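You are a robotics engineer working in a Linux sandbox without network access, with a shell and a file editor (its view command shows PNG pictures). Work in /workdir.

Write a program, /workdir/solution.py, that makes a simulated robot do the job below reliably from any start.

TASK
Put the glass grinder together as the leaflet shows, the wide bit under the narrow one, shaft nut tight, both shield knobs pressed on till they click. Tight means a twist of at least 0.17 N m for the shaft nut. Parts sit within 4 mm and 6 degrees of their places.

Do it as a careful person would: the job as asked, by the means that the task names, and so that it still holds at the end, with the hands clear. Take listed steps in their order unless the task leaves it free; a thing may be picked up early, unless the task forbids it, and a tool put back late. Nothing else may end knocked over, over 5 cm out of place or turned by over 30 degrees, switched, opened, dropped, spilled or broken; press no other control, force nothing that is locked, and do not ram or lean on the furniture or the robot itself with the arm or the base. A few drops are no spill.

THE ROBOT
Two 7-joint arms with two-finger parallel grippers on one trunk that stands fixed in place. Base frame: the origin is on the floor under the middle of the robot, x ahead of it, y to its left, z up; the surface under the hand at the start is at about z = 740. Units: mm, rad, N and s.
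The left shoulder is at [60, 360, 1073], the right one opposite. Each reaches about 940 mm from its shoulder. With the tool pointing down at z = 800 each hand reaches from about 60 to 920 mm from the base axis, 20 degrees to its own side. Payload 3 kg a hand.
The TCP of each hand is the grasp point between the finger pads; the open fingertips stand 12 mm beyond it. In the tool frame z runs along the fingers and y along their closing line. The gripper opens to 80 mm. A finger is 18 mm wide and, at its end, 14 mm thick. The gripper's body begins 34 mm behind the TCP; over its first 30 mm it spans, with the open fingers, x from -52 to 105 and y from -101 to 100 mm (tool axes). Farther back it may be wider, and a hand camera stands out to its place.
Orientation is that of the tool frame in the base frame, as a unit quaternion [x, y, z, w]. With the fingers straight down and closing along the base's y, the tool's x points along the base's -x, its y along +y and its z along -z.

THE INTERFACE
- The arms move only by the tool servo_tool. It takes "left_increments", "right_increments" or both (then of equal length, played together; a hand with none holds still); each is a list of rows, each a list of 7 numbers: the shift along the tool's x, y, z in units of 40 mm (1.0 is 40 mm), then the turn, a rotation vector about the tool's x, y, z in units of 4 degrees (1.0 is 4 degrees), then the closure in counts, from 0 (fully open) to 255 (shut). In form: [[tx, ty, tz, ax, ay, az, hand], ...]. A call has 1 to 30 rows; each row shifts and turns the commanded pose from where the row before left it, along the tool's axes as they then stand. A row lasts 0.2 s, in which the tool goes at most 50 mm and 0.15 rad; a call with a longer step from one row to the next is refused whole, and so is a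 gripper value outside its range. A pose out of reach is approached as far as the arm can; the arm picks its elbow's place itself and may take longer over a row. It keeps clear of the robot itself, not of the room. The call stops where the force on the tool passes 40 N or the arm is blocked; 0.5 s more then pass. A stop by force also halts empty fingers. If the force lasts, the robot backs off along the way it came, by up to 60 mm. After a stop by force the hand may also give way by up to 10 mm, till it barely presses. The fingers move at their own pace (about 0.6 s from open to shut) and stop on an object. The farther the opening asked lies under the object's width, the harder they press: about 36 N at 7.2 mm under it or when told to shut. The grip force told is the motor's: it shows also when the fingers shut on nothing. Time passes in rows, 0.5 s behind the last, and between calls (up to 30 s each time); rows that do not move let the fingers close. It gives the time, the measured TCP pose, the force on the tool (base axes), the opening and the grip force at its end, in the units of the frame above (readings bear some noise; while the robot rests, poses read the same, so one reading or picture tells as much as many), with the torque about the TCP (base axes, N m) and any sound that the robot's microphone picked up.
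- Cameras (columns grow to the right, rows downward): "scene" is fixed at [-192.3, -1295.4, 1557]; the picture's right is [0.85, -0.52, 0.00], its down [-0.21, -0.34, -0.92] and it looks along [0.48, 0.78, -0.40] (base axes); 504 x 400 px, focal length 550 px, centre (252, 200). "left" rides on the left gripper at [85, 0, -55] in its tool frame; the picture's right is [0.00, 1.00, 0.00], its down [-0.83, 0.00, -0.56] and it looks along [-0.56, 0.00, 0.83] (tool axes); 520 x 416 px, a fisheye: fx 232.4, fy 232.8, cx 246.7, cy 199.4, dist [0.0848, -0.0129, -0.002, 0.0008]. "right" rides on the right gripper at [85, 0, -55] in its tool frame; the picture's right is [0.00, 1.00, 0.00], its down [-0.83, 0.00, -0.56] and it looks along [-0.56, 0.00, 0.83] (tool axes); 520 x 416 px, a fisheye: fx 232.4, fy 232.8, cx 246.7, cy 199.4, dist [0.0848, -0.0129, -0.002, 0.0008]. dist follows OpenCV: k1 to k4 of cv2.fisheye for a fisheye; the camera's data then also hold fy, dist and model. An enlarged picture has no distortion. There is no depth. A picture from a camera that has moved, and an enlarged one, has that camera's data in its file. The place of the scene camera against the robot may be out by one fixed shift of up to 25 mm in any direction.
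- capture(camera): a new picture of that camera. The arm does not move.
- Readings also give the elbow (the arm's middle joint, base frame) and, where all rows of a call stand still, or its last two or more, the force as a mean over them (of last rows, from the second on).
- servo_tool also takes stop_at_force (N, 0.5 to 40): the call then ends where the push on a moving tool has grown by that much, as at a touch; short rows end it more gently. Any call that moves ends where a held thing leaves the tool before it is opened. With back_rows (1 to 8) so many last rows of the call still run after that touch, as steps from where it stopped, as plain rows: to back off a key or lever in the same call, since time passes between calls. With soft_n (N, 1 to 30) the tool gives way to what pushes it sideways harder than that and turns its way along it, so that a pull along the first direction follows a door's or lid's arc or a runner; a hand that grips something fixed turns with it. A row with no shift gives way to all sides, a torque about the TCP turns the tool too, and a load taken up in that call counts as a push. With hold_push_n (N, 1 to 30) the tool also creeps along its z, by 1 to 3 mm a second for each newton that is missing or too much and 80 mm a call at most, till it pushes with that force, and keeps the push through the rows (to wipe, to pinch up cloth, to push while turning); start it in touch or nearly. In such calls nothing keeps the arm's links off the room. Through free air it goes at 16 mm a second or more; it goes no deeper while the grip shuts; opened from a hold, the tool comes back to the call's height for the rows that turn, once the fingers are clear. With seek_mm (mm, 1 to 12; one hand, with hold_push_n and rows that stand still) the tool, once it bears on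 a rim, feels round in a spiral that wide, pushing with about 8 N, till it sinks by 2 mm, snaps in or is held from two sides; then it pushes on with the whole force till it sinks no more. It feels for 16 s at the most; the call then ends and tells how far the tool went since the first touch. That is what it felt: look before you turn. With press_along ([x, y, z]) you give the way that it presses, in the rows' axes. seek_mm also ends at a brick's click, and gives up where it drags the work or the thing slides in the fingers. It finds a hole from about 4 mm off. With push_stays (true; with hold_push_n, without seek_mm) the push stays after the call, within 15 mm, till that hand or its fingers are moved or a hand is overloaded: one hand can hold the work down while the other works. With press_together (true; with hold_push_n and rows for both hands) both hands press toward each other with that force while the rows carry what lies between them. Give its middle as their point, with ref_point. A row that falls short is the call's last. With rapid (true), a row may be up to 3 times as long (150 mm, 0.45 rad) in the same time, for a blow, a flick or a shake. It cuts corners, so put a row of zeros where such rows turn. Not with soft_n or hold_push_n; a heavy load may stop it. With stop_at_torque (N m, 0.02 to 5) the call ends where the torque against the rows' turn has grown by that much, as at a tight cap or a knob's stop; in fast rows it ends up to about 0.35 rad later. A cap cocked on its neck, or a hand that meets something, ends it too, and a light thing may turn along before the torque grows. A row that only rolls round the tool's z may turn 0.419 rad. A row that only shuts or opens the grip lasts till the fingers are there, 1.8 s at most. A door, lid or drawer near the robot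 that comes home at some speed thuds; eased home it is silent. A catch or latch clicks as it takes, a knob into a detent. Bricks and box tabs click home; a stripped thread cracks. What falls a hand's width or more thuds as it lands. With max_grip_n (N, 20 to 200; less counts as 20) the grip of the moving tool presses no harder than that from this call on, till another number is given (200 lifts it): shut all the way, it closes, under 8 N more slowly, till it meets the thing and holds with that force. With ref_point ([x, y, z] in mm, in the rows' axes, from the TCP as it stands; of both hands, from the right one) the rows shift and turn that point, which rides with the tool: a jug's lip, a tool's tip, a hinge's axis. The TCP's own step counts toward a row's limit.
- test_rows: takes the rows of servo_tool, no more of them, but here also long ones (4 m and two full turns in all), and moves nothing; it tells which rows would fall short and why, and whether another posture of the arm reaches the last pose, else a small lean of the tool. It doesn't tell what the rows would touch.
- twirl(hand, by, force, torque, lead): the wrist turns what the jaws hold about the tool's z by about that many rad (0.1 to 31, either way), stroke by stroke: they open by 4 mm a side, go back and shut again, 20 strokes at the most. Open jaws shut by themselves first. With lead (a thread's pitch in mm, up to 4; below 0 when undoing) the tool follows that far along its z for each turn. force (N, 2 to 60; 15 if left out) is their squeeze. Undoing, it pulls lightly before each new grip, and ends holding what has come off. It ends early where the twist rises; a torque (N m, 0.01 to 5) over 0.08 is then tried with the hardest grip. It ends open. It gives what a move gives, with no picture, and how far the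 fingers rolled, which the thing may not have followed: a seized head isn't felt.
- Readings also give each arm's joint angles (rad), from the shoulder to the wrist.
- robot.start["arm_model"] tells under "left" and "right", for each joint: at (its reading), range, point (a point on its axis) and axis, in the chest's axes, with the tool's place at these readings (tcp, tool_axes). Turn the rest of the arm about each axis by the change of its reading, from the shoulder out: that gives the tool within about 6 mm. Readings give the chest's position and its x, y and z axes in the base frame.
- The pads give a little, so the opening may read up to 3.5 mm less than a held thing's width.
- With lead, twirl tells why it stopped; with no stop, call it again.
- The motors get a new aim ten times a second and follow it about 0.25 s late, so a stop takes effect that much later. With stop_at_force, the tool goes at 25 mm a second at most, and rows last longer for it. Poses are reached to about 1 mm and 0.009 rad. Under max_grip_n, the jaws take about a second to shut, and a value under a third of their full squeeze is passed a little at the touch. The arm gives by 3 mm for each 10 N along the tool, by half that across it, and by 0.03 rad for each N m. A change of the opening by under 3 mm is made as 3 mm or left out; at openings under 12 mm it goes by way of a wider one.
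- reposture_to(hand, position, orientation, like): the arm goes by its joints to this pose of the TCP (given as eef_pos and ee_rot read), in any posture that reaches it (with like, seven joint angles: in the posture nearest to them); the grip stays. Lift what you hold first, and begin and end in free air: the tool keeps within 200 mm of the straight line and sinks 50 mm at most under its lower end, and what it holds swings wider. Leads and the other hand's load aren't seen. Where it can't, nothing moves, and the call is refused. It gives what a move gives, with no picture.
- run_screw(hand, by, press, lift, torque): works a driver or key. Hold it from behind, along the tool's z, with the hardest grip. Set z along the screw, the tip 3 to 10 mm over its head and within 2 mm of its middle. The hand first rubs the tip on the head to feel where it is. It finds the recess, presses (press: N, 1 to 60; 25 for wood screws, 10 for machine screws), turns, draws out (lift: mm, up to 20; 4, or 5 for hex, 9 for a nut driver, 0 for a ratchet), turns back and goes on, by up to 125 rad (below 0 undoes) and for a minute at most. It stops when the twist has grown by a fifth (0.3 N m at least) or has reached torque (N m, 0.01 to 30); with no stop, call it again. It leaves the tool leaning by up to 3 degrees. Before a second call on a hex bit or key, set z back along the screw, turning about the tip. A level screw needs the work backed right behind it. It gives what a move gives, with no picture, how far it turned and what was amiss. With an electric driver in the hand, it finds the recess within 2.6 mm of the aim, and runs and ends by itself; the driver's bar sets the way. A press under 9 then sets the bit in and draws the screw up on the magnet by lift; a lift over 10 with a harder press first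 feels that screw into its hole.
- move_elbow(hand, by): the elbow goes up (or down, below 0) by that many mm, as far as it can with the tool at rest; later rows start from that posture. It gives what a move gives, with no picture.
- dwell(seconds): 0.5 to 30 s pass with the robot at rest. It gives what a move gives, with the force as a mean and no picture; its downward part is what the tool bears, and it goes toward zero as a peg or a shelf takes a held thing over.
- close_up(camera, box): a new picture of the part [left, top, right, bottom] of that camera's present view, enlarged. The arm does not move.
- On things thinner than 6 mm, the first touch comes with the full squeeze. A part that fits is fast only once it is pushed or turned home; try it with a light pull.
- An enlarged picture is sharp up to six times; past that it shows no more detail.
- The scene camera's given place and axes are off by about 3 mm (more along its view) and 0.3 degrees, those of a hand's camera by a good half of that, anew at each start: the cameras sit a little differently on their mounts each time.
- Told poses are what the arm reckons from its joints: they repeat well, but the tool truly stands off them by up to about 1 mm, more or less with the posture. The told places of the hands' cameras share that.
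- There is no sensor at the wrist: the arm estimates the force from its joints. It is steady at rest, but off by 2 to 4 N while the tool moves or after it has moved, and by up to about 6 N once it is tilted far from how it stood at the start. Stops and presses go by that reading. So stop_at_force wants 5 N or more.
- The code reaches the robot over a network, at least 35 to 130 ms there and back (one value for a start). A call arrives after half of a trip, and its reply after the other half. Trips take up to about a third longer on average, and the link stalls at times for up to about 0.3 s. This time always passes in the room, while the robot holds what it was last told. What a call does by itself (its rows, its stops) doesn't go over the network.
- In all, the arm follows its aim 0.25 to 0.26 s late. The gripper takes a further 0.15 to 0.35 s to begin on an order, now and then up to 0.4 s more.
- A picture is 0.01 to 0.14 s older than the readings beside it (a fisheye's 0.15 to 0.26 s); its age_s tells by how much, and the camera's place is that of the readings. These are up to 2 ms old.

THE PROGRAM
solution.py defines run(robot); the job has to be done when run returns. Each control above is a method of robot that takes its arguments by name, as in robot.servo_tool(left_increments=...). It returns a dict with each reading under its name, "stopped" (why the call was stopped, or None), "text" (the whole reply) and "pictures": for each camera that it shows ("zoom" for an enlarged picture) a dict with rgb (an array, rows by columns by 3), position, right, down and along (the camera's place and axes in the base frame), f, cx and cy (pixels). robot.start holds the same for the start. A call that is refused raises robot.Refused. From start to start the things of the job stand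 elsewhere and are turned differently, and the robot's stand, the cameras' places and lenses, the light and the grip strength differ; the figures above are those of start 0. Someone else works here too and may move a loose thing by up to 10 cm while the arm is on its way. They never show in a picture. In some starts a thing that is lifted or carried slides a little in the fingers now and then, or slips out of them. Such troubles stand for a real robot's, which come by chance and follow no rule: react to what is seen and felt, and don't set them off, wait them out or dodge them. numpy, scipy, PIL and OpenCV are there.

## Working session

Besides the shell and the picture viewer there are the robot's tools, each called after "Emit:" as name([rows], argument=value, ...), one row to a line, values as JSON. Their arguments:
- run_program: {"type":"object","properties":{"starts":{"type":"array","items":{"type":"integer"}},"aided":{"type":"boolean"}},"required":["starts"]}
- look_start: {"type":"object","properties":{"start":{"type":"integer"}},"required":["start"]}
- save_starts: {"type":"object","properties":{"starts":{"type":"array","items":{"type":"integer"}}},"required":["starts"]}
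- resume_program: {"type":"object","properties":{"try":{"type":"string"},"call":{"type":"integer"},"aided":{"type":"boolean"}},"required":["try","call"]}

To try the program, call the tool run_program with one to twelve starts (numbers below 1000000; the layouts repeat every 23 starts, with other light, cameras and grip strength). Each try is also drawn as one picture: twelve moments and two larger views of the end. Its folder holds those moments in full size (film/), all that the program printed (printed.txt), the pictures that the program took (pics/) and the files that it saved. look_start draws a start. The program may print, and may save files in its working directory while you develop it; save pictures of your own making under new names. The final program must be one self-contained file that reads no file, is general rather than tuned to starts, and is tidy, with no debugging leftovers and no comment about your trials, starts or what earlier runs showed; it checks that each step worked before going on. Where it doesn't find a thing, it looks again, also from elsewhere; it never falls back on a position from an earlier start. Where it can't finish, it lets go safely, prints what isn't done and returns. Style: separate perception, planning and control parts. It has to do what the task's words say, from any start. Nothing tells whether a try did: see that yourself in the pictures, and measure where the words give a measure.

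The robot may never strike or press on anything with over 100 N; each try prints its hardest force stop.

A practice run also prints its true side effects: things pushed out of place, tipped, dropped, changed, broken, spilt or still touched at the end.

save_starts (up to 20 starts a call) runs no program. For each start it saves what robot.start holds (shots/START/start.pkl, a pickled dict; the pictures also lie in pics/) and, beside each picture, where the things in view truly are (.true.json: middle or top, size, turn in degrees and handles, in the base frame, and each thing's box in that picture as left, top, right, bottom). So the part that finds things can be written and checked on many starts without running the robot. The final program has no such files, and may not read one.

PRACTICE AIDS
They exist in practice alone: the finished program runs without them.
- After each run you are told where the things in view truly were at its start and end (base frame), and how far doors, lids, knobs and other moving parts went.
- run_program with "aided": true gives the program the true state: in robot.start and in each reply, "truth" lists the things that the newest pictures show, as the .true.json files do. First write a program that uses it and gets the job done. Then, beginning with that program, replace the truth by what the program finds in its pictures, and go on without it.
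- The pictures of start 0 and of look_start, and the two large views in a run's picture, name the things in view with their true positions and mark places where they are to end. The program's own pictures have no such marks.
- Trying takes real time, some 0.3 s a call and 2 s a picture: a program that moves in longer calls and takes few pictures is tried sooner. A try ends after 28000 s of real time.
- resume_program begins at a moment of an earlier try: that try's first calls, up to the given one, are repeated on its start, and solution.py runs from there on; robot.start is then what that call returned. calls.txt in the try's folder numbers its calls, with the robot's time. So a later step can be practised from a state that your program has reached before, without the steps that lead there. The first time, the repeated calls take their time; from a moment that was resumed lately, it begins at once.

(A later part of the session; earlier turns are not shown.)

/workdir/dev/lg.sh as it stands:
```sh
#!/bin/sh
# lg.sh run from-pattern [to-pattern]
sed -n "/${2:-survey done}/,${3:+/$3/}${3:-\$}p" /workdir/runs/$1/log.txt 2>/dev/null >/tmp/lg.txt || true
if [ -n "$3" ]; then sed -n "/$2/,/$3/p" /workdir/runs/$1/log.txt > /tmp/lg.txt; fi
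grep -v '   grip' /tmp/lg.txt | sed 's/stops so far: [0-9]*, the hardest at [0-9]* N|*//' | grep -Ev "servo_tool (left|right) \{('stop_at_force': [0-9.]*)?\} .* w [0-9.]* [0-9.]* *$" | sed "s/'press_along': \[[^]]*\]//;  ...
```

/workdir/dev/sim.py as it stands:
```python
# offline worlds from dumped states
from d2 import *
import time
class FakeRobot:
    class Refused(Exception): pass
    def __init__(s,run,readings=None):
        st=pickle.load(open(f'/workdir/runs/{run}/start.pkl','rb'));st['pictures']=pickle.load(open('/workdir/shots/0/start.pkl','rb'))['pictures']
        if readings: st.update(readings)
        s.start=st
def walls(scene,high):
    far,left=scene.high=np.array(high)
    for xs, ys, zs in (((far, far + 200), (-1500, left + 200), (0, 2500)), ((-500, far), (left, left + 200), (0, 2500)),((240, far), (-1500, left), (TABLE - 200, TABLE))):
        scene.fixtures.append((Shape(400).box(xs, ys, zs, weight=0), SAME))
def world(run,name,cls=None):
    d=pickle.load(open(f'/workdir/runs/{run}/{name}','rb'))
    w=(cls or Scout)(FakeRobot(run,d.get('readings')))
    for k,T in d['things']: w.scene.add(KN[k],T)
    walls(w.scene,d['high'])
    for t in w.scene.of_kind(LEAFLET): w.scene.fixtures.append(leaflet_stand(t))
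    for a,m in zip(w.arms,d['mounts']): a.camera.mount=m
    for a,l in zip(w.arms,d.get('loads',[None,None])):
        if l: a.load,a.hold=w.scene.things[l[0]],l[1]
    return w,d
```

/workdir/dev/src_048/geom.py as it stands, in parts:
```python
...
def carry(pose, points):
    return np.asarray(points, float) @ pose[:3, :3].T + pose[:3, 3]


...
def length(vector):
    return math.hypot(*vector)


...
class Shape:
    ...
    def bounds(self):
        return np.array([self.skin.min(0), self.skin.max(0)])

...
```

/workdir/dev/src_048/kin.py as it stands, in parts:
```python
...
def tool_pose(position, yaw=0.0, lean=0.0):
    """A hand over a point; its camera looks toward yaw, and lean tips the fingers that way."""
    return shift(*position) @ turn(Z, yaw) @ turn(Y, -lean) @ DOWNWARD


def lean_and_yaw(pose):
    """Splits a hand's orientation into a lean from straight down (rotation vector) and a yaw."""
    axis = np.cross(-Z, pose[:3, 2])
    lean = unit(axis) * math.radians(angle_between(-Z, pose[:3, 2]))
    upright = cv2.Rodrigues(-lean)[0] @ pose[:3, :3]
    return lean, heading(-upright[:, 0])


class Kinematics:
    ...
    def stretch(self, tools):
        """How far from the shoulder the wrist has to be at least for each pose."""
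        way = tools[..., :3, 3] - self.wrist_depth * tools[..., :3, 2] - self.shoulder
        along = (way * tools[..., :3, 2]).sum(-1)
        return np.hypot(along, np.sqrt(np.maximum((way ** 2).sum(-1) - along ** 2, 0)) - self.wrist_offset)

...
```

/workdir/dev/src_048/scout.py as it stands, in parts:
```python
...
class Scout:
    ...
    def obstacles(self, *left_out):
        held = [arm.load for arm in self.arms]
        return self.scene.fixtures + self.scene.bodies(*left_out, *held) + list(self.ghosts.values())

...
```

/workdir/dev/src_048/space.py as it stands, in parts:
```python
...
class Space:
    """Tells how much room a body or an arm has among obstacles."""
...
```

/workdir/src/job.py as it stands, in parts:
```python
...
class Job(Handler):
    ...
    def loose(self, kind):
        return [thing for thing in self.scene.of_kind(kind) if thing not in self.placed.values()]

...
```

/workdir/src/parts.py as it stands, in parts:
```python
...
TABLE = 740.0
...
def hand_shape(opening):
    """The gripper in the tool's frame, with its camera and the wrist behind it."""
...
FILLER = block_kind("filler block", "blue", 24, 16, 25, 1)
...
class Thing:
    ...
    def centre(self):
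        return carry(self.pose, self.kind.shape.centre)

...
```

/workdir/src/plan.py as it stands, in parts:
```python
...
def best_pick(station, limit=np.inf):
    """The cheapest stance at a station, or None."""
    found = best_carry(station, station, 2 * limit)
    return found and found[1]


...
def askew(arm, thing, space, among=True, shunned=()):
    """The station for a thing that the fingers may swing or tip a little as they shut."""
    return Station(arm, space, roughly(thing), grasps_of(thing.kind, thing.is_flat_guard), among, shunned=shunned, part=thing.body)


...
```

Emit:
run_program(starts=[200,28,211,212,213,214,215,216], aided=true)

```text
start 200: the program ran to its end; ended at 2039 s after 1215 calls; force stops 0; side effects: none; picture: runs/053_start200/film.png
truly, at the start (base frame, mm): grinder housing middle [622.0, 182.0, 815.0], turned -89.0 degrees; water tray middle [503.0, 450.0, 755.0], turned -136.0 degrees; work grid middle [735.0, 459.0, 748.0], turned -156.0 degrees; work grid middle [902.0, 557.0, 748.0], turned 36.0 degrees; shaft seal middle [781.0, -267.0, 744.0], turned -63.0 degrees; wide grinding bit middle [495.0, -218.0, 752.0], turned -22.0 degrees; narrow grinding bit middle [735.0, 34.0, 750.0], turned 78.0 degrees; wick sponge middle [495.0, 139.0, 761.0], turned -45.0 degrees; filler block middle [901.0, -148.0, 752.0], turned 81.0 degrees; straight fence middle [649.0, -283.0, 752.0], turned 109.0 degrees; wide splash guard middle [815.0, -183.0, 794.0], turned 0.0 degrees; narrow splash guard middle [815.0, -93.0, 794.0], turned 0.0 degrees; shield post middle [659.0, -128.0, 818.0], turned -89.0 degrees; narrow splash guard middle [815.0, -138.0, 794.0], turned 0.0 degrees; shield post middle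 [661.0, -183.0, 818.0], turned -89.0 degrees; eye shield middle [643.0, 696.0, 750.0], turned -160.0 degrees
truly, at the end (base frame, mm): grinder housing middle [622.0, 182.0, 815.0], turned -89.0 degrees; water tray middle [616.0, 183.0, 825.0], turned 91.0 degrees; work grid middle [615.0, 228.0, 842.0], turned 91.0 degrees; work grid middle [616.0, 138.0, 842.0], turned -90.0 degrees; shaft seal middle [617.0, 182.0, 830.0], turned 12.0 degrees; wide grinding bit middle [617.0, 182.0, 846.0], turned -23.0 degrees; narrow grinding bit middle [617.0, 182.0, 868.0], turned 82.0 degrees; wick sponge middle [638.0, 183.0, 835.0], turned 91.0 degrees; filler block middle [593.0, 182.0, 826.0], turned -89.0 degrees; straight fence middle [563.0, 183.0, 843.0], turned -89.0 degrees; wide splash guard middle [709.0, 183.0, 852.0], turned 91.0 degrees; narrow splash guard middle [665.0, 290.0, 852.0], turned 1.0 degrees; shield post middle [615.0, 289.0, 874.0], turned -55.0 degrees; narrow splash guard middle [668.0, 75.0, 852.0], turned 1.0 degrees; shield post middle [618.0, 75.0, 874.0], turned -28.0 degrees; eye shield middle [617.0, 182.0, 935.0], turned 91.0 degrees

start 28: the program ran to its end; ended at 952 s after 577 calls; force stops 0; side effects: none; picture: runs/053_start28/film.png
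truly, at the start (base frame, mm): grinder housing middle [695.0, 83.0, 815.0], turned 88.0 degrees; water tray middle [536.0, 354.0, 755.0], turned 152.0 degrees; work grid middle [731.0, 395.0, 748.0], turned -179.0 degrees; work grid middle [889.0, 373.0, 748.0], turned -111.0 degrees; shaft seal middle [466.0, 12.0, 744.0], turned 124.0 degrees; wide grinding bit middle [436.0, -114.0, 752.0], turned -100.0 degrees; narrow grinding bit middle [728.0, -135.0, 750.0], turned -131.0 degrees; wick sponge middle [682.0, -363.0, 761.0], turned -110.0 degrees; filler block middle [918.0, -209.0, 752.0], turned -28.0 degrees; straight fence middle [490.0, -280.0, 766.0], turned 153.0 degrees; wide splash guard middle [819.0, -306.0, 794.0], turned 1.0 degrees; narrow splash guard middle [818.0, -216.0, 794.0], turned 1.0 degrees; shield post middle [596.0, -250.0, 818.0], turned -100.0 degrees; narrow splash guard middle [819.0, -261.0, 794.0], turned 1.0 degrees; shield post middle [587.0, -304.0, 818.0], turned -100.0 degrees; eye shield middle [600.0, 602.0, 750.0], turned -173.0 degrees
truly, at the end (base frame, mm): grinder housing middle [695.0, 83.0, 815.0], turned 88.0 degrees; water tray middle [701.0, 83.0, 825.0], turned 88.0 degrees; work grid middle [731.0, 395.0, 748.0], turned -179.0 degrees; work grid middle [889.0, 373.0, 748.0], turned -111.0 degrees; shaft seal middle [700.0, 83.0, 830.0], turned 140.0 degrees; wide grinding bit middle [436.0, -114.0, 752.0], turned -100.0 degrees; narrow grinding bit middle [728.0, -135.0, 750.0], turned -131.0 degrees; wick sponge middle [682.0, -363.0, 761.0], turned -110.0 degrees; filler block middle [954.0, -231.0, 748.0], turned -115.0 degrees; straight fence middle [490.0, -280.0, 766.0], turned 153.0 degrees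; wide splash guard middle [819.0, -309.0, 794.0], turned 1.0 degrees; narrow splash guard middle [818.0, -214.0, 794.0], turned 1.0 degrees; shield post middle [596.0, -250.0, 818.0], turned -100.0 degrees; narrow splash guard middle [818.0, -259.0, 794.0], turned 1.0 degrees; shield post middle [587.0, -304.0, 818.0], turned -100.0 degrees; eye shield middle [600.0, 602.0, 750.0], turned -173.0 degrees
clear: the filler block is not in the fingers
clear: no hand can get at the filler block
clear: no hand can get at the filler block
clear: no hand can get at the filler block
clear: no hand can get at the filler block
clear: no hand can get at the filler block
clear: no hand can get at the filler block
clear: no hand can get at the filler block
clear: no hand can get at the filler block
clear: no hand can get at the filler block
clear: no hand can get at the filler block
clear: no hand can get at the filler block
clear: no hand can get at the filler block
clear: no hand can get at the filler block
shaft seal: the shaft seal is not where it was
filler block: no hand can get at the filler block
filler block: no hand can get at the filler block
EXC ts)
  File "solution.py", line 3261, in call
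    if time.time()-DEV['t0']>DEV.get('cap',5000) or DEV.get('mish',0)>DEV.get('most',16): raise DevCap('dev cap')
                                                                                          ^^^^^^^^^^^^^^^^^^^^^^^
<run_path>.DevCap: dev cap

start 211: the program ran to its end; ended at 1886 s after 1026 calls; force stops 0; side effects: grinder side is still touched; picture: runs/053_start211/film.png
truly, at the start (base frame, mm): grinder housing middle [703.0, 196.0, 815.0], turned -94.0 degrees; water tray middle [537.0, 439.0, 755.0], turned 95.0 degrees; work grid middle [714.0, 426.0, 748.0], turned 15.0 degrees; work grid middle [887.0, 536.0, 748.0], turned 22.0 degrees; shaft seal middle [465.0, 71.0, 744.0], turned -35.0 degrees; wide grinding bit middle [765.0, -15.0, 752.0], turned -8.0 degrees; narrow grinding bit middle [665.0, -87.0, 764.0], turned -158.0 degrees; wick sponge middle [527.0, 115.0, 761.0], turned -41.0 degrees; filler block middle [471.0, -175.0, 752.0], turned 131.0 degrees; straight fence middle [682.0, -254.0, 752.0], turned 3.0 degrees; wide splash guard middle [841.0, -214.0, 794.0], turned 4.0 degrees; narrow splash guard middle [835.0, -124.0, 794.0], turned 4.0 degrees; shield post middle [686.0, -128.0, 818.0], turned -89.0 degrees; narrow splash guard middle [838.0, -169.0, 794.0], turned 4.0 degrees; shield post middle [687.0, -183.0, 818.0], turned -89.0 degrees; eye shield middle [558.0, 656.0, 750.0], turned -28.0 degrees
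truly, at the end (base frame, mm): grinder housing middle [703.0, 196.0, 815.0], turned -94.0 degrees; water tray middle [698.0, 195.0, 825.0], turned 86.0 degrees; work grid middle [701.0, 241.0, 842.0], turned 86.0 degrees; work grid middle [695.0, 150.0, 842.0], turned -94.0 degrees; shaft seal middle [699.0, 196.0, 830.0], turned 33.0 degrees; wide grinding bit middle [698.0, 196.0, 846.0], turned 109.0 degrees; narrow grinding bit middle [699.0, 196.0, 868.0], turned -41.0 degrees; wick sponge middle [720.0, 194.0, 835.0], turned 86.0 degrees; filler block middle [675.0, 197.0, 826.0], turned -94.0 degrees; straight fence middle [646.0, 199.0, 843.0], turned 86.0 degrees; wide splash guard middle [790.0, 189.0, 852.0], turned -94.0 degrees; narrow splash guard middle [600.0, 22.0, 1061.0], turned 24.0 degrees; shield post middle [686.0, -128.0, 818.0], turned -89.0 degrees; narrow splash guard middle [838.0, -168.0, 794.0], turned 5.0 degrees; shield post middle [687.0, -183.0, 818.0], turned -89.0 degrees; eye shield middle [558.0, 656.0, 750.0], turned -28.0 degrees
water tray: the water tray has slid in the fingers
filler block: the filler block has slid in the fingers
wide bit: the wide bit is not in the fingers
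wide bit: the wide bit is not in the fingers
narrow guard: the hands met over the narrow guard
narrow guard: the hands met over the narrow guard
narrow guard: the hands met over the narrow guard
narrow guard: the hands met over the narrow guard
narrow guard: the hands met over the narrow guard
narrow guard: the hands met over the narrow guard
narrow guard: the hands met over the narrow guard
narrow guard: the hands met over the narrow guard
narrow guard: the hands met over the narrow guard
narrow guard: the hands met over the narrow guard
narrow guard: the hands met over the narrow guard
narrow guard: the hands met over the narrow guard
narrow guard: the hands met over the narrow guard
EXC ts)
  File "solution.py", line 3261, in call
    if time.time()-DEV['t0']>DEV.get('cap',5000) or DEV.get('mish',0)>DEV.get('most',16): raise DevCap('dev cap')
                                                                                          ^^^^^^^^^^^^^^^^^^^^^^^
<run_path>.DevCap: dev cap

start 212: the program ran to its end; ended at 2289 s after 1421 calls; force stops 0; side effects: none; picture: runs/053_start212/film.png
truly, at the start (base frame, mm): grinder housing middle [695.0, 84.0, 815.0], turned 88.0 degrees; water tray middle [536.0, 354.0, 755.0], turned 152.0 degrees; work grid middle [731.0, 396.0, 748.0], turned -179.0 degrees; work grid middle [889.0, 374.0, 748.0], turned -111.0 degrees; shaft seal middle [466.0, 12.0, 744.0], turned 124.0 degrees; wide grinding bit middle [436.0, -113.0, 752.0], turned -100.0 degrees; narrow grinding bit middle [728.0, -135.0, 750.0], turned -131.0 degrees; wick sponge middle [682.0, -363.0, 761.0], turned -110.0 degrees; filler block middle [918.0, -209.0, 752.0], turned -28.0 degrees; straight fence middle [490.0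, -279.0, 766.0], turned 153.0 degrees; wide splash guard middle [820.0, -306.0, 794.0], turned 1.0 degrees; narrow splash guard middle [818.0, -216.0, 794.0], turned 1.0 degrees; shield post middle [596.0, -249.0, 818.0], turned -100.0 degrees; narrow splash guard middle [819.0, -261.0, 794.0], turned 1.0 degrees; shield post middle [587.0, -303.0, 818.0], turned -100.0 degrees; eye shield middle [600.0, 603.0, 750.0], turned -173.0 degrees
truly, at the end (base frame, mm): grinder housing middle [695.0, 84.0, 815.0], turned 88.0 degrees; water tray middle [699.0, 84.0, 825.0], turned 88.0 degrees; work grid middle [697.0, 38.0, 842.0], turned -92.0 degrees; work grid middle [700.0, 129.0, 842.0], turned 87.0 degrees; shaft seal middle [700.0, 83.0, 830.0], turned 50.0 degrees; wide grinding bit middle [701.0, 83.0, 846.0], turned -38.0 degrees; narrow grinding bit middle [700.0, 83.0, 868.0], turned -116.0 degrees; wick sponge middle [677.0, 85.0, 835.0], turned -92.0 degrees; filler block middle [722.0, 83.0, 826.0], turned 87.0 degrees; straight fence middle [751.0, 81.0, 843.0], turned 88.0 degrees; wide splash guard middle [611.0, 86.0, 853.0], turned 88.0 degrees; narrow splash guard middle [654.0, 191.0, 853.0], turned -2.0 degrees; shield post middle [704.0, 190.0, 874.0], turned -61.0 degrees; narrow splash guard middle [646.0, -22.0, 852.0], turned -2.0 degrees; shield post middle [696.0, -24.0, 874.0], turned -53.0 degrees; eye shield middle [701.0, 83.0, 935.0], turned 88.0 degrees
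shaft seal: the shaft seal does not go into its seat
shaft seal: the shaft seal has slid in the fingers
shaft seal: the shaft seal does not go into its seat
shaft seal: the shaft seal has slid in the fingers
shaft seal: the shaft seal has slid in the fingers
shaft seal: the shaft seal is not in its seat
shaft nut: the shaft nut is not in the fingers
work grid: the work grid is not in the fingers
shield post: the shield post has slid in the fingers

start 213: the program ran to its end; ended at 1935 s after 1161 calls; force stops 0; side effects: none; picture: runs/053_start213/film.png
truly, at the start (base frame, mm): grinder housing middle [538.0, 176.0, 815.0], turned -172.0 degrees; water tray middle [538.0, 458.0, 755.0], turned -73.0 degrees; work grid middle [720.0, 506.0, 748.0], turned -16.0 degrees; work grid middle [920.0, 519.0, 748.0], turned -67.0 degrees; shaft seal middle [638.0, -16.0, 758.0], turned -125.0 degrees; wide grinding bit middle [480.0, 14.0, 752.0], turned -123.0 degrees; narrow grinding bit middle [692.0, -88.0, 764.0], turned -85.0 degrees; wick sponge middle [503.0, -43.0, 761.0], turned -24.0 degrees; filler block middle [867.0, -238.0, 752.0], turned 9.0 degrees; straight fence middle [539.0, -228.0, 746.0], turned 116.0 degrees; wide splash guard middle [842.0, -184.0, 794.0], turned 0.0 degrees; narrow splash guard middle [843.0, -94.0, 794.0], turned 0.0 degrees; shield post middle [682.0, -122.0, 818.0], turned -89.0 degrees; narrow splash guard middle [843.0, -139.0, 794.0], turned 0.0 degrees; shield post middle [683.0, -177.0, 818.0], turned -89.0 degrees; eye shield middle [621.0, 683.0, 750.0], turned 169.0 degrees
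truly, at the end (base frame, mm): grinder housing middle [537.0, 176.0, 815.0], turned -172.0 degrees; water tray middle [537.0, 181.0, 825.0], turned 8.0 degrees; work grid middle [582.0, 187.0, 842.0], turned 8.0 degrees; work grid middle [492.0, 174.0, 842.0], turned -172.0 degrees; shaft seal middle [537.0, 181.0, 830.0], turned -103.0 degrees; wide grinding bit middle [537.0, 181.0, 846.0], turned -149.0 degrees; narrow grinding bit middle [537.0, 181.0, 868.0], turned -61.0 degrees; wick sponge middle [540.0, 159.0, 835.0], turned 8.0 degrees; filler block middle [534.0, 203.0, 826.0], turned -172.0 degrees; straight fence middle [529.0, 232.0, 843.0], turned 9.0 degrees; wide splash guard middle [550.0, 90.0, 852.0], turned 8.0 degrees; narrow splash guard middle [438.0, 115.0, 852.0], turned 98.0 degrees; shield post middle [643.0, 196.0, 874.0], turned 10.0 degrees; narrow splash guard middle [648.0, 147.0, 852.0], turned 98.0 degrees; shield post middle [431.0, 166.0, 874.0], turned -52.0 degrees; eye shield middle [536.0, 180.0, 935.0], turned -172.0 degrees
narrow guard: the narrow guard has slid in the fingers
narrow guard: the narrow guard has slid in the fingers

start 214: the program ran to its end; ended at 1976 s after 1214 calls; force stops 0; side effects: none; picture: runs/053_start214/film.png
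truly, at the start (base frame, mm): grinder housing middle [697.0, 212.0, 815.0], turned -179.0 degrees; water tray middle [591.0, 430.0, 755.0], turned -98.0 degrees; work grid middle [769.0, 409.0, 748.0], turned -8.0 degrees; work grid middle [929.0, 467.0, 748.0], turned 96.0 degrees; shaft seal middle [507.0, -109.0, 758.0], turned 1.0 degrees; wide grinding bit middle [477.0, -180.0, 752.0], turned 90.0 degrees; narrow grinding bit middle [811.0, -25.0, 750.0], turned 150.0 degrees; wick sponge middle [476.0, -54.0, 748.0], turned 91.0 degrees; filler block middle [532.0, 207.0, 752.0], turned 167.0 degrees; straight fence middle [519.0, 63.0, 752.0], turned -164.0 degrees; wide splash guard middle [792.0, -207.0, 794.0], turned 4.0 degrees; narrow splash guard middle [785.0, -117.0, 794.0], turned 4.0 degrees; shield post middle [653.0, -130.0, 818.0], turned -89.0 degrees; narrow splash guard middle [788.0, -162.0, 794.0], turned 4.0 degrees; shield post middle [654.0, -185.0, 818.0], turned -89.0 degrees; eye shield middle [703.0, 665.0, 750.0], turned -136.0 degrees
truly, at the end (base frame, mm): grinder housing middle [697.0, 212.0, 815.0], turned -178.0 degrees; water tray middle [697.0, 217.0, 825.0], turned 2.0 degrees; work grid middle [743.0, 217.0, 842.0], turned 1.0 degrees; work grid middle [652.0, 215.0, 842.0], turned -178.0 degrees; shaft seal middle [697.0, 217.0, 830.0], turned 44.0 degrees; wide grinding bit middle [697.0, 217.0, 846.0], turned -111.0 degrees; narrow grinding bit middle [697.0, 217.0, 868.0], turned -175.0 degrees; wick sponge middle [698.0, 194.0, 835.0], turned 2.0 degrees; filler block middle [697.0, 239.0, 826.0], turned 2.0 degrees; straight fence middle [697.0, 268.0, 843.0], turned -179.0 degrees; wide splash guard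 middle [699.0, 129.0, 852.0], turned 2.0 degrees; narrow splash guard middle [801.0, 169.0, 852.0], turned -88.0 degrees; shield post middle [804.0, 220.0, 874.0], turned -119.0 degrees; narrow splash guard middle [595.0, 165.0, 852.0], turned 92.0 degrees; shield post middle [590.0, 214.0, 874.0], turned 18.0 degrees; eye shield middle [697.0, 217.0, 935.0], turned -179.0 degrees
narrow bit: the narrow bit has slid in the fingers

start 215: the program ran to its end; ended at 4784 s after 2654 calls; force stops 0; side effects: none; picture: runs/053_start215/film.png
truly, at the start (base frame, mm): grinder housing middle [655.0, 130.0, 815.0], turned -90.0 degrees; water tray middle [577.0, 372.0, 755.0], turned -164.0 degrees; work grid middle [770.0, 437.0, 748.0], turned 7.0 degrees; work grid middle [927.0, 453.0, 748.0], turned -63.0 degrees; shaft seal middle [715.0, -7.0, 744.0], turned -55.0 degrees; wide grinding bit middle [785.0, 40.0, 752.0], turned 15.0 degrees; narrow grinding bit middle [489.0, -270.0, 750.0], turned 151.0 degrees; wick sponge middle [553.0, -5.0, 752.0], turned -175.0 degrees; filler block middle [549.0, -288.0, 748.0], turned 31.0 degrees; straight fence middle [614.0, -321.0, 752.0], turned 155.0 degrees; wide splash guard middle [824.0, -266.0, 794.0], turned -12.0 degrees; narrow splash guard middle [843.0, -178.0, 794.0], turned -12.0 degrees; shield post middle [675.0, -180.0, 818.0], turned -90.0 degrees; narrow splash guard middle [834.0, -222.0, 794.0], turned -12.0 degrees; shield post middle [675.0, -235.0, 818.0], turned -90.0 degrees; eye shield middle [639.0, 602.0, 750.0], turned -1.0 degrees
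truly, at the end (base frame, mm): grinder housing middle [658.0, 138.0, 815.0], turned -93.0 degrees; water tray middle [652.0, 137.0, 825.0], turned -93.0 degrees; work grid middle [655.0, 182.0, 842.0], turned 87.0 degrees; work grid middle [650.0, 92.0, 842.0], turned -93.0 degrees; shaft seal middle [653.0, 138.0, 830.0], turned -40.0 degrees; wide grinding bit middle [653.0, 138.0, 846.0], turned 108.0 degrees; narrow grinding bit middle [653.0, 138.0, 868.0], turned -175.0 degrees; wick sponge middle [675.0, 137.0, 835.0], turned 87.0 degrees; filler block middle [630.0, 138.0, 826.0], turned -93.0 degrees; straight fence middle [600.0, 139.0, 843.0], turned -92.0 degrees; wide splash guard middle [740.0, 133.0, 852.0], turned 87.0 degrees; narrow splash guard middle [708.0, 238.0, 852.0], turned -3.0 degrees; shield post middle [659.0, 244.0, 874.0], turned 59.0 degrees; narrow splash guard middle [696.0, 28.0, 852.0], turned -3.0 degrees; shield post middle [647.0, 31.0, 874.0], turned -112.0 degrees; eye shield middle [653.0, 138.0, 935.0], turned -93.0 degrees
clear: the wide bit is not in the fingers
filler block: the filler block is not in the fingers
wick sponge: the wick sponge has slipped
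wick sponge: the wick sponge has slid in the fingers
wide bit: the wide bit is not in the fingers
wide bit: the wide bit is nowhere to be seen
wide bit: the wide bit is nowhere to be seen
wide bit: the wide bit is nowhere to be seen
wide bit: the wide bit is nowhere to be seen
narrow guard: the narrow guard is not in the fingers
eye shield: the eye shield is not in the fingers
eye shield: the housing is not where it was

start 216: the program ran to its end; ended at 2002 s after 1252 calls; force stops 0; side effects: none; picture: runs/053_start216/film.png
truly, at the start (base frame, mm): grinder housing middle [654.0, 295.0, 815.0], turned -90.0 degrees; water tray middle [544.0, 540.0, 755.0], turned -178.0 degrees; work grid middle [714.0, 560.0, 748.0], turned 14.0 degrees; work grid middle [892.0, 617.0, 748.0], turned -5.0 degrees; shaft seal middle [785.0, 248.0, 744.0], turned -106.0 degrees; wide grinding bit middle [533.0, -1.0, 766.0], turned -113.0 degrees; narrow grinding bit middle [796.0, 167.0, 750.0], turned -94.0 degrees; wick sponge middle [510.0, -141.0, 761.0], turned 31.0 degrees; filler block middle [518.0, 287.0, 752.0], turned 78.0 degrees; straight fence middle [498.0, 137.0, 760.0], turned -14.0 degrees; wide splash guard middle [848.0, -100.0, 794.0], turned 9.0 degrees; narrow splash guard middle [834.0, -11.0, 794.0], turned 9.0 degrees; shield post middle [636.0, 5.0, 818.0], turned -88.0 degrees; narrow splash guard middle [841.0, -55.0, 794.0], turned 9.0 degrees; shield post middle [638.0, -50.0, 818.0], turned -88.0 degrees; eye shield middle [673.0, 774.0, 750.0], turned 161.0 degrees
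truly, at the end (base frame, mm): grinder housing middle [654.0, 295.0, 815.0], turned -90.0 degrees; water tray middle [648.0, 296.0, 825.0], turned 90.0 degrees; work grid middle [648.0, 341.0, 842.0], turned 91.0 degrees; work grid middle [649.0, 251.0, 842.0], turned -90.0 degrees; wide grinding bit middle [649.0, 295.0, 846.0], turned -138.0 degrees; narrow grinding bit middle [649.0, 295.0, 868.0], turned -81.0 degrees; wick sponge middle [671.0, 297.0, 835.0], turned -90.0 degrees; filler block middle [626.0, 296.0, 826.0], turned 90.0 degrees; straight fence middle [598.0, 295.0, 843.0], turned -89.0 degrees; wide splash guard middle [741.0, 295.0, 852.0], turned 90.0 degrees; narrow splash guard middle [698.0, 398.0, 852.0], turned -180.0 degrees; shield post middle [649.0, 402.0, 874.0], turned -56.0 degrees; narrow splash guard middle [700.0, 191.0, 852.0], turned 0.0 degrees; shield post middle [650.0, 188.0, 874.0], turned -105.0 degrees; eye shield middle [649.0, 295.0, 935.0], turned 90.0 degrees; shaft nut middle [649.0, 295.0, 884.0], turned -158.0 degrees
clear: the shaft seal is not in the fingers
shaft seal: the shaft seal is not where it was
wick sponge: the wick sponge is not in the fingers
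wick sponge: the wick sponge has slipped
wick sponge: the wick sponge has slipped
work grid: the work grid is not in the fingers
```

```bash
cd /workdir/dev; grep -h "RACK stays" ../runs/053_*/log.txt | sed 's/.*stays //' | tr '\n' ';'; echo; sed -n '/===== narrow guard/,$p' ../runs/053_start211/log.txt | grep -v '  grip' | head -26 | sed 's/stops so far[^|]*//; s/the force on the tool changed by as much as was asked/force/; s/; the commanded.*//' | cut -c1-200; echo;  W=200 ./lg.sh 053_start28 '===== clear' | head -40
```

```text
0.81 d 1.4;0.88 d 0.9;0.84 d 0.9;0.67 d 1.4;0.80 d 1.5;0.59 d 1.2;0.77 d 1.3;0.82 d 1.7;0.81 d 1.2;0.78 d 1.1;0.83 d 1.4;0.75 d 0.5;0.89 d 1.7;0.86 d 0.6;0.80 d 0.4;0.82 d 0.4;0.77 d 0.6;0.84 d 1.5;0.86 d 2.1;0.84 d 3.1;
[174 c861 t1518] ===== narrow guard state11_861.pkl cpu 91 real 1240
[174 c861 t1518] route narrow guard [ 838. -169.  795.] ('4.4', 'right', '[ 833. -168.  829.] yaw 4 lean 15', 'handover') 4.9s
[174 c861 t1518] route narrow guard [ 835. -125.  796.] ('4.1', 'right', '[ 830. -124.  817.] yaw 5 lean 15', 'handover') 3.9s
[175 c868 t1541]    near narrow guard [ 835.4 -123.2  794.8] yaw 4.6 tilt 3.1 err [ 1.4 -0.2  0.8] tr(yaw 4.0 tilt 3) d [ 0.7  1.4 -0.7 -0.8 -0.1 -0.3] s 0.93 [174]
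[176 c878 t1553]    held narrow guard d(tool) [ 0.  -0.1 -0.   0.1  0.  -0.2] err [ 3.2  0.3 21.8] tr(yaw 5.0 tilt 0) [175] 0.0s
[177 c879 t1553]    RACK stays 0.80 d 1.5
[177 c879 t1553] route narrow guard [ 835. -126.  841.] ('3.9', 'right', '[ 830. -126.  862.] yaw 5 lean 15', 'handover') 2.4s
[178 c885 t1568]    held narrow guard d(tool) [ 0.   0.1  0.  -0.4  0.   0.1] err [  2.1 -25.4  -2.4] tr(yaw 6.0 tilt 93) [177] 0.0s
[179 c890 t1578]    refit narrow guard [ 602.2    2.6 1058.7] yaw 11.7 tilt 84.6 err [  2.2 -26.4  -2.3] tr(yaw 6.0 tilt 93) d [ 0.1 -0.   0.1 -0.2 -0.5  0.4] s 0.49 [178]
[179 c892 t1582]    servo_tool left {'stop_at_force': 7.0} [600.8, 32.9, 1061.4] F [-4.3, 1.8, -1.0] w 19.0 0.1 stopped in row 8 (left hand): force
[179 c892 t1582] MISHAP the hands met over the narrow guard
[179 c893 t1584] route narrow guard [ 602.    3. 1059.] ('3.5', 'right', '[ 602.  -22. 1060.] yaw -60 lean 83', 'handover') 2.4s
[180 c898 t1598]    held narrow guard d(tool) [-0.  -0.1 -0.   0.3 -0.  -0. ] err [  1.4 -26.   -3.2] tr(yaw 19.0 tilt 94) [179] 0.0s
[181 c902 t1606]    refit narrow guard [ 599.3    0.  1057.6] yaw 32.2 tilt 83.0 err [  0.3 -26.   -3.4] tr(yaw 18.0 tilt 94) d [-1.1 -0.  -0.2  0.  -0.2 -0.1] s 0.67 [180]
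[181 c904 t1610]    servo_tool left {'stop_at_force': 7.0} [599.6, 28.9, 1061.1] F [-4.2, 1.6, 1.5] w 19.0 0.1 stopped in row 8 (left hand): force
[181 c904 t1610] MISHAP the hands met over the narrow guard
[181 c905 t1612] route narrow guard [ 600.    0. 1058.] ('3.5', 'right', '[ 602.  -26. 1059.] yaw -80 lean 82', 'handover') 2.5s
[182 c909 t1623]    held narrow guard d(tool) [ 0.   0.1  0.  -0.1  0.   0. ] err [  1.  -25.6  -3.3] tr(yaw 21.0 tilt 94) [181] 0.0s
[183 c913 t1631]    refit narrow guard [ 599.3    0.4 1057.5] yaw 34.7 tilt 82.8 err [  0.3 -25.6  -3.5] tr(yaw 21.0 tilt 94) d [-0.8  0.  -0.1  0.  -0.5 -0.1] s 0.69 [182]
[183 c915 t1635]    servo_tool left {'stop_at_force': 7.0} [599.6, 29.7, 1061.3] F [-3.6, -0.1, -0.3] w 19.0 0.0 stopped in row 8 (left hand): force
[183 c915 t1635] MISHAP the hands met over the narrow guard
[183 c916 t1638] route narrow guard [ 600.    0. 1058.] ('3.5', 'right', '[ 601.  -25. 1059.] yaw -81 lean 82', 'handover') 2.4s
[184 c920 t1648]    held narrow guard d(tool) [ 0.  -0.4 -0.   0.2  0.   0.6] err [  0.1 -26.   -3.4] tr(yaw 21.0 tilt 94) [183] 0.0s
[185 c924 t1656]    refit narrow guard [ 599.5    0.  1057.5] yaw 34.5 tilt 82.8 err [  0.5 -26.   -3.5] tr(yaw 21.0 tilt 94) d [-0.6  0.  -0.1  0.  -0.8 -0.2] s 0.69 [184]
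[185 c926 t1660]    servo_tool left {'stop_at_force': 7.0} [599.6, 29.9, 1061.3] F [-4.1, 1.6, 1.5] w 19.0 0.1 stopped in row 8 (left hand): force
[185 c926 t1660] MISHAP the hands met over the narrow guard

[59 c211 t341] ===== clear
[59 c211 t341] route filler block [918. -209. 753.] None 5.2s
[59 c211 t341] route filler block [918. -209. 753.] None 4.5s
[59 c211 t341] room for filler block ('rack', array([1.24, -119.99, 0. ]), ['shield knob']) 25.4s
[59 c211 t341] route shield knob [796. -358. 748.] ('4.1', 'right', '[796. -359. 755.] yaw 85 lean 15', 'rest [381. 110. 757.] yaw -20 lean 2') 2.0s
[60 c217 t383] near shield knob [796.2 -358.1 747.9] yaw -19.6 tilt 0.1 d [-0.1 -0.2 -0.3 0. -0. 0. ] s 0.66 [59]
[61 c228 t397] held shield knob d(tool) [0.1 -0.1 0.1 -0. -0.2 0. ] [60]
[61 c228 t397] route shield knob [797. -359. 795.] ('2.5', 'right', '[796. -359. 802.] yaw 86 lean 15', 'rest [379. 110. 757.] yaw 160 lean 1')
[62 c232 t406] held shield knob d(tool) [0.1 -0. -0. -0. 0. 0. ] [61]
[62 c240 t416] right f7.0 [378.9, 110.5, 757.1] F [0.1, -0.7, -0.4] w 18.9 30.0 stop 7: force
[62 c240 t416] lowered, left 0.5
[64 c248 t426] examine shield knob [382.2 110.5 748.1] yaw -4.4 tilt 0.0 score 0.93 0.2s
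[65 c253 t435] near narrow guard [819.2 -260.8 794.6] yaw 0.7 tilt 2.1 err [0.2 0.2 0.6] d [0.1 0.2 -0.3 -0. -0.1 0.4] s 0.96 [64]
[68 c274 t469] group rack d [0.1 0.1 -0.3 0. 0. 0. ] s 0.67 [65, 66, 67]
[68 c274 t469] near wide guard [822.3 -429.5 795. ] yaw 0.7 tilt 3.7 err [0.3 -0.5 1. ] d [0.3 -3.9 0.5 5.7 0.2 -0.1] s 0.79 [65, 66, 67]
[68 c274 t469] near narrow guard [820.9 -379.6 794.9] yaw 1.0 tilt 4.0 err [-0.1 -0.6 0.9] d [-0.3 0.8 0.2 -2. 0. 0.6] s 0.86 [65, 66, 67]
[68 c274 t469] near narrow guard [820.5 -335.4 794.9] yaw 1.3 tilt 3.3 err [0.5 -0.4 0.9] d [-0.1 0.3 -0.1 -1.2 -0.1 0.3] s 0.87 [65, 66, 67]
[68 c274 t469] load wide guard [822.3 -429.5 795. ] yaw 0.7 tilt 3.7 err [0.3 -0.5 1. ] 
[68 c274 t469] load narrow guard [820.9 -379.6 794.9] yaw 1.0 tilt 4.0 err [-0.1 -0.6 0.9] 
[68 c274 t469] load narrow guard [820.5 -335.4 794.9] yaw 1.3 tilt 3.3 err [0.5 -0.4 0.9] 
[68 c274 t469] route filler block [918. -209. 753.] ('8.0', 'right', '[913. -210. 767.] yaw 58 lean 36', 'rest [470. 184. 769.] yaw 110 lean 22') 4.4s
[69 c280 t482] near filler block [918. -209. 752.5] yaw 151.5 tilt 0.1 err [-0. -0. 0.5] d [-0.3 0.2 -0.2 0. -0. 0.1] s 0.98 [68]
[69 c291 t496] right {} [911.8, -210.3, 812.0] F [0.5, -0.4, -1.6] w 0.0 20.3 stop 4: the held thing left the tool
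[69 c293 t499] MISHAP the filler block is not in the fingers
[69 c294 t501] ===== clear
[71 c303 t514] examine filler block [954.5 -230.7 748.8] yaw 64.5 tilt 90.0 err [0.5 0.3 0.8] score 0.90 1.2s
[71 c303 t514] route filler block [954. -231. 749.] None 0.6s
[71 c303 t514] route filler block [954. -231. 749.] None 0.6s
[71 c303 t514] room for filler block None 0.4s
[71 c303 t514] MISHAP no hand can get at the filler block
[71 c304 t519] ===== clear
[73 c311 t528] examine filler block [954.8 -230.7 748.5] yaw 64.4 tilt 89.8 err [0.8 0.3 0.5] score 0.98 0.3s
[73 c311 t528] route filler block [955. -231. 749.] None 0.5s
[73 c311 t528] route filler block [955. -231. 749.] None 0.5s
[73 c311 t528] room for filler block None 0.4s
[73 c311 t528] MISHAP no hand can get at the filler block
[73 c312 t532] ===== clear
[75 c319 t540] examine filler block [954.6 -230.6 748.6] yaw 64.5 tilt 90.0 err [0.6 0.4 0.6] score 0.95 0.3s
[75 c319 t540] route filler block [955. -231. 749.] None 0.5s
[75 c319 t540] route filler block [955. -231. 749.] None 0.5s
```

```bash
cd /workdir/dev; ls ../runs/053_start28/*.pkl | grep state | head -20 | xargs -n1 basename | tr '\n' ' '; cat t61.py | head -30; sed -n '1,192p' ../src/space.py; sed -n '495,520p' ../src/plan.py
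```

```text
state00_400.pkl state01_475.pkl state02_567.pkl stateCC_211.pkl stateCC_294.pkl stateCC_304.pkl stateCC_312.pkl stateCC_320.pkl stateCC_328.pkl stateCC_336.pkl stateCC_344.pkl stateCC_352.pkl stateCC_360.pkl stateCC_368.pkl stateCC_376.pkl stateCC_384.pkl stateCC_392.pkl from t22 import *
import glob,os
for run in sys.argv[1:]:
    name=os.path.basename(glob.glob(f'/workdir/runs/{run}/state12_*')[0]);out=[]
    for along in (-22,22):
        w=world(run,name,Job)[0];step=w.steps[12]
        if not w.placed:
            d=pickle.load(open(f'/workdir/runs/{run}/{name}','rb'))
            for s,t in d['placed']: w.placed[w.steps[s]]=w.scene.things[t]
        th=w.loose(NARROW_GUARD)[0];rack=w.scene.of_kind(RACK)[0];c=th.centre+rack.pose[:3,0]*along
        th.pose=NARROW_GUARD.resting(frame(rack.pose[:3,:3],0)@ON_END,c[0],c[1],TABLE+12)
        t=time.time();r=w.route_for(step,th);out.append('%s(%.0fs)'%(tag(r)+('rest' if r.rest else '') if r else None,time.time()-t))
    print(run,*out,flush=True)
from kin import *

# ======================================================================
# PLANNING: free space, paths and viewpoints
# ======================================================================

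LINK_RADIUS = 60.0
LINK = Shape(15.0).turned([(0, -50), (LINK_RADIUS, -50), (LINK_RADIUS, 50), (0, 50)], weight=0)
FULL_STRETCH = 712.0
CRUISING = 50.0
CHANCE = np.random.default_rng(0)


def parking_pose(arm):
    return tool_pose((390, 530 * arm.side, 1100))


def arm_bodies(arm, tool, joints, opening):
    return [(hand_shape(round(opening)), tool)] + [(LINK, shift(*ball)) for ball in arm.kinematics.links(joints)]


class Space:
    """Tells how much room a body or an arm has among obstacles."""

    def __init__(self, bodies):
        self.bodies = list(bodies)
        self.middles, self.halves = np.stack([shape.extent(pose) for shape, pose in self.bodies], 1)

    def above_table(self):
        return Space(itertools.compress(self.bodies, self.middles[:, 2] > TABLE))

    def nearby(self, middle, half, margin):
        """The obstacles that may lie within a margin of an upright box, the nearest first."""
        gaps = (abs(self.middles - middle) - self.halves - half).max(1)
        return [self.bodies[k] for k in np.argsort(gaps)[:(gaps < margin).sum()]]

    def room(self, shape, pose, cap, least=-np.inf):
        """The gap to the nearest obstacle, up to cap; it gives up once that is under least."""
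        for body in self.nearby(*shape.extent(pose), cap):
            cap = clearance(shape, pose, *body, cap)
            if cap < least:
                break
        return cap

    def lets_pass(self, shape, poses, margin):
        return all(self.room(shape, pose, margin, margin) >= margin for pose in poses)

    def distance(self, points, cap):
        bodies = self.nearby((points.max(0) + points.min(0)) / 2, np.ptp(points, axis=0) / 2, cap)
        distances = (shape.distance(carry(inverse(pose), points), cap) for shape, pose in bodies)
        return functools.reduce(np.minimum, distances, np.full(len(points), cap))

    def heights(self):
        return height_map(self.bodies)

    def is_under(self, shape, poses):
        """A quick, rough test for many poses of a body: do the obstacles stay below it?"""
        left = np.arange(len(poses))
        for stride in (97, 23, 5):
            points, kept = shape.skin[::stride].T, [left[:0]]
            for batch in np.array_split(left, len(left) * points.size // 300000 + 1):
                x, y, z = (poses[batch, :3, :3] @ points + poses[batch, :3, 3:]).swapaxes(0, 1)
                kept.append(batch[(self.heights.take(map_cells(x, y), mode="clip") < z).all(1)])
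            left = np.concatenate(kept)
        return np.isin(np.arange(len(poses)), left)

    def link_room(self, arm, joints):
        return self.distance(arm.kinematics.links(joints), 2 * LINK_RADIUS).min() - LINK_RADIUS


def reach_cost(arm, tools):
    """A first price for poses of the hand by their lean, a low camera and the arm's stretch; infinite out of reach."""
    lean = np.degrees(np.arccos(np.clip(-tools[..., 2, 2], -1, 1)))
    stretch = arm.kinematics.stretch(tools)
    cost = (lean / 45) ** 2 + 2.5 * np.minimum(tools[..., 2, 0], 0) ** 2 + np.maximum(0, (stretch - FULL_STRETCH + 50) / 50) ** 2
    return np.where((stretch < FULL_STRETCH) & (lean < 100), cost, np.inf)


def joint_cost(spare):
    return np.where(spare > 0.12, 2 * np.maximum(0, 1 - spare / 0.6) ** 2, np.inf)


def withdrawn(arm, pose, offset):
    """A pose of the hand shifted, and drawn toward the shoulder where that would take it out of reach."""
    most = max(FULL_STRETCH - 12, arm.kinematics.stretch(pose))
    inward = unit((arm.kinematics.shoulder - pose[:3, 3]) * (1, 1, 0))
    pose = moved(pose, offset)
    return moved(pose, inward * max(0.0, 1.1 * (arm.kinematics.stretch(pose) - most)))


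def climb(arm, pose, height):
    """Poses from a given one up to a height."""
    rise = max(height - pose[2, 3], 0.5)
    return [withdrawn(arm, pose, Z * part) for part in np.linspace(0, rise, math.ceil((rise - 1) / 20) + 1)]


def cargo(arm):
    """The shapes of a hand and of its load, each with its pose in the tool's frame."""
    return [(hand_shape(round(arm.opening)), SAME)] + ([(arm.load.kind.shape, arm.hold)] if arm.load else [])


def find_path(arm, target, space):
    """A way for a hand and its load: the legs of poses up and across, and the one down to the target; or None."""
    start, shapes, ((goal,), _) = arm.pose, cargo(arm), arm.kinematics.solve([target])
    corners = np.vstack([carry(own, shape.corners) for shape, own in shapes])

    def is_free(poses, margin, at_ends=np.inf):
        for pose in poses[len(poses) // 2::-1] + poses[len(poses) // 2 + 1:]:
            least = min(margin, at_ends + min(length((pose - end)[:2, 3]) for end in (start, target)) / 6)
            if any(space.room(shape, pose @ own, least, least) < least for shape, own in shapes):
                return False
        return True

    def is_high(poses):
        return all(carry(pose, corners)[:, 2].min() > TABLE + CRUISING for pose in poses)

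    def is_in_reach(poses):
        postures, spare = arm.kinematics.track(arm.joints, poses)
        is_wrist_flipped = abs(postures[-1][6] - goal[6]) > 1.9 and not is_short
        return spare > 0.03 and not is_wrist_flipped and all(space.link_room(arm, joints) > 0 for joints in postures[1::2])

    is_short = gap(start, target)[0] < 40 and gap(start, target)[1] < 15
    lowest = min(start[2, 3], target[2, 3])
    middle = np.array([520.0, 250.0 * arm.side, 1050.0])
    detours = [[]] + [[tool_pose(middle, yaw * arm.side)] for yaw in (-60, -130, 10)]
    for at_ends, detour, rise in [*itertools.product([22], detours, (0, 25, 55, 90, 130, 180, 240, 310)),
                                  *itertools.product([4], detours, (180, 130, 90, 240, 55, 25, 0))]:
        up, down = climb(arm, start, lowest + rise), climb(arm, target, lowest + rise)[::-1]
        stops, up, down = [up[-1], *detour, down[0]], up[1:], down[1:]
        for long_ways in itertools.product((False, True), repeat=len(stops) - 1):
            across = [sweep(a, b, long_way) for a, b, long_way in zip(stops, stops[1:], long_ways)]
            way = sum(across, [])
            if ((is_free(way, 2) if is_short else is_high(way) and is_free(stops[:1] + way, 22, at_ends))
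                    and is_free(up[1:] + down[:-1], 0) and is_in_reach(up[1::2] + way + down[::-2][::-1])):
                return [up, *across], down
    return None


def find_swing(arm, space):
    """Postures through which an arm can go by its joints to its parking pose; none if there is no such way."""
    kinematics = arm.kinematics
    (goal,), _ = kinematics.solve([parking_pose(arm)])
    least = min(space.room(shape, arm.pose @ own, 30.0) for shape, own in cargo(arm)) - 2

    def is_free(joints, margin):
        (pose,), _, _ = kinematics.forward(joints[None])
        return (pose[0, 3] > 280 and kinematics.spare(joints) > 0 and space.link_room(arm, joints) > 0
                and all(space.lets_pass(shape, [pose @ own], margin) for shape, own in cargo(arm)))

    for spread in np.linspace(0.1, 0.8, 300):
        via = arm.joints + CHANCE.uniform(0.1, 0.6) * (goal - arm.joints) + spread * CHANCE.normal(size=7)
        legs = [np.linspace(a, b, 4 * math.ceil(abs(b - a).max() / 0.3) + 1)[1:] for a, b in ((arm.joints, via), (via, goal))]
        if all(is_free(joints, min(40, least + 4 * k)) for k, joints in enumerate(np.vstack(legs))):
            return list(np.vstack(legs)[3::4])
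    return []


def edge_on(pose, centre):
    """Eyes round a point that lie in the plane of a pose's x and z."""
    return list(centre + 200 * ring(8)[:, :2] @ pose[:3, [0, 2]].T)


def find_viewpoint(arms, centre, radius, space, blockers, earlier):
    """An arm and a pose from which its camera sees a ball well, and from another side than the earlier eyes."""
    probes = centre + np.vstack([ring(6) * radius * 0.5, Z * 0])
    options = []
    for arm in arms:
        for farther, lean, yaw in itertools.product((1.0, 1.4, 2.0), (-22, 0, 18), range(0, 360, 20)):
            tool = tool_pose((0, 0, 0), yaw, lean)
            camera = tool @ arm.camera.mount
            eye = centre - camera[:3, 2] * (165 + 1.1 * radius) * farther
            tool = moved(tool, eye - camera[:3, 3])
            alike = sum(max(0.0, 1 - angle_between(eye - centre, other - centre) / 55) ** 2 for other in earlier)
            distance, angle = gap(arm.pose, tool)
            cost = reach_cost(arm, tool) + 1.5 * (farther - 1) + 8 * alike + distance / 700 + angle / 300
            options.append((float(cost), arm, tool, eye))
    best = (np.inf, None, None)
    for cost, arm, tool, eye in sorted(options, key=lambda option: option[0]):
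        if cost >= best[0]:
            break
        hidden = np.zeros(len(probes), bool)
        for shape, pose in blockers:
            hidden |= shape.hides(carry(inverse(pose), probes), carry(inverse(pose), eye))
        cost += 8 * hidden.mean()
        if cost >= best[0] or space.room(hand_shape(round(arm.opening)), tool, 28, 27) < 27:
            continue
        (joints,), (spare,) = arm.kinematics.solve([tool])
        cost += joint_cost(spare)
        if cost < best[0] and space.link_room(arm, joints) > 15:
            best = (cost, arm, tool)
    return best[1:]
        return any(best_pick(askew(arm, thing, space, among), 7.5) for arm, among in zip(arms, likely))

    for group in groups:
        if clearance(*thing.body, *group[0].body, 150.0) < 150 and helps(group, -1000 * Z, small):
            firm = Space(scene.fixtures + scene.bodies(*small, *group)).above_table()
            for direction in carry(turn(Z, heading(group[0].pose[:3, 0]) - 9), ring(20)):
                slides = list(free_slides(group, direction, small, firm, can_be_picked))
                options += [(group, *slide) for slide in slides] if slides and helps(group, *slides[-1]) else []
    for group, way, in_the_way in sorted(options, key=lambda option: length(option[1]) + 80 * len(option[2])):
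        if helps(group, way, in_the_way) and plan_slide(arms, group, way, scene.fixtures + scene.bodies(*group, *in_the_way)):
            return group, way, in_the_way
    return None
```

```bash
cd /workdir/dev; sed -n 1,40p t22.py | cut -c1-220; cat > t66.py <<'E'
from t22 import *
w=world('053_start28','stateCC_304.pkl',Job)[0]
th=w.loose(FILLER)[0];arm=w.arms[1]
print(th.centre,w.scene.high,[ (t.kind.name,t.centre.round()) for t in w.scene.things if length(t.centre-th.centre)<330])
for nm,sp in (('bare',Space(w.scene.fixtures)),('all',Space(w.obstacles(th)))):
    st=askew(arm,th,sp);print(nm,np.isfinite(st.bounds).sum(),st.bounds.min())
    p=best_pick(st);print(p and (p.cost,p.grasp.cost,p.tool[:3,3],lean_and_yaw(p.tool)))
for lean in (20,30,40,45,50,55):
    t=tool_pose((954,-231,752),188,lean);t2=tool_pose((954,-231,752),8,-lean)
    print(lean,[ (round(float(arm.kinematics.stretch(x))),x[:3,2].round(2),x[2,0].round(2),(carry(x,hand_shape(30).corners)[:,2].min()-TABLE).round(1)) for x in (t,t2)])
E
python3 t66.py 2>&1 | sed 's/np.float64//g; s/array//g'
```

```text
from sim import *
from job import *
def tl(tool): 
    l,y=lean_and_yaw(tool);return '%s yaw %.0f lean %.0f'%(tool[:3,3].round(),y,np.degrees(length(l)))
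def desc(r): return r and ('%.1f'%r.cost,r.pick.arm.name,tl(r.pick.tool),'rest '+tl(r.rest.tool) if r.rest else 'handover' if r.take else 'drag '+tl(r.drag.tool) if r.drag else 'direct '+tl(r.place.tool))
def settled(kind, pose):
    ups = [(lie @ twin)[2, :3] for lie in kind.lies for twin in kind.symmetries]
    up = pose[:3, :3] @ max(ups, key=lambda up: up @ pose[2, :3])
    rotation = turn(unit(np.cross(up, Z)), angle_between(up, Z)) @ frame(pose[:3, :3], 0)
    return kind.resting(rotation, *carry(pose, kind.shape.centre)[:2], TABLE)
def tag(r): return r.pick.arm.name[0]+('r' if r.rest else 'h' if r.take else 'd' if r.drag else '')+'%.0f'%r.cost
def bring(w,th,tags,depth=0):
    r=w.route_for(None,th);group=None
    if not r and not depth:
        room=plan_room(w.arms,th,w.slidable(),w.scene)
        if not room: tags.append('NOROOM');return
        group,way,bl=room;w.reserved+=displaced(group,0)+displaced(group,way)
        for b in bl: tags.append('['+b.kind.name.split()[-1]);bring(w,b,tags,1)
        tags.append('%s%s'%(group[0].kind.name,way[:2].round().astype(int).tolist()))
        for t in group: t.pose=moved(t.pose,way)
        r=w.route_for(None,th)
    if r: tags.append(tag(r));th.pose=settled(th.kind,r.rest.part)
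    else: tags.append('FAIL')
    if group:
        if not plan_slide(w.arms,group,-way,w.obstacles(*group)): tags.append('NOBACK')
        for t in group: t.pose=moved(t.pose,-way)
def plan_all(run,name,verbose=False,w=None):
    w=w or world(run,name,Job)[0];out=[];imagined={}
    for step in w.steps:
        th=next((t for t in w.loose(step.kind) if t not in imagined),None);t=time.time()
        if th is None: continue
        if th.kind.can_be_set_down:
            bodies=w.scene.fixtures+[(t.kind.shape,imagined.get(t,t.pose)) for t in w.scene.things if t is not th]
            if not w.route_for(step,th,bodies):
                tags=[];bring(w,th,tags);out.append('OUT-%s:%s(%.0fs)'%(step.name.split()[-1],'>'.join(tags).replace(' ',''),time.time()-t))
        imagined[th]=w.seat_of(step)
    for step in w.steps:
        t=time.time();tags=[]
        if not w.loose(step.kind): out.append(step.name+':MISSING');continue
        for k in range(4):
Traceback (most recent call last):
  File "/workdir/dev/t66.py", line 3, in <module>
    th=w.loose(FILLER)[0];arm=w.arms[1]
       ~~~~~~~~~~~~~~~^^^
IndexError: list index out of range
```

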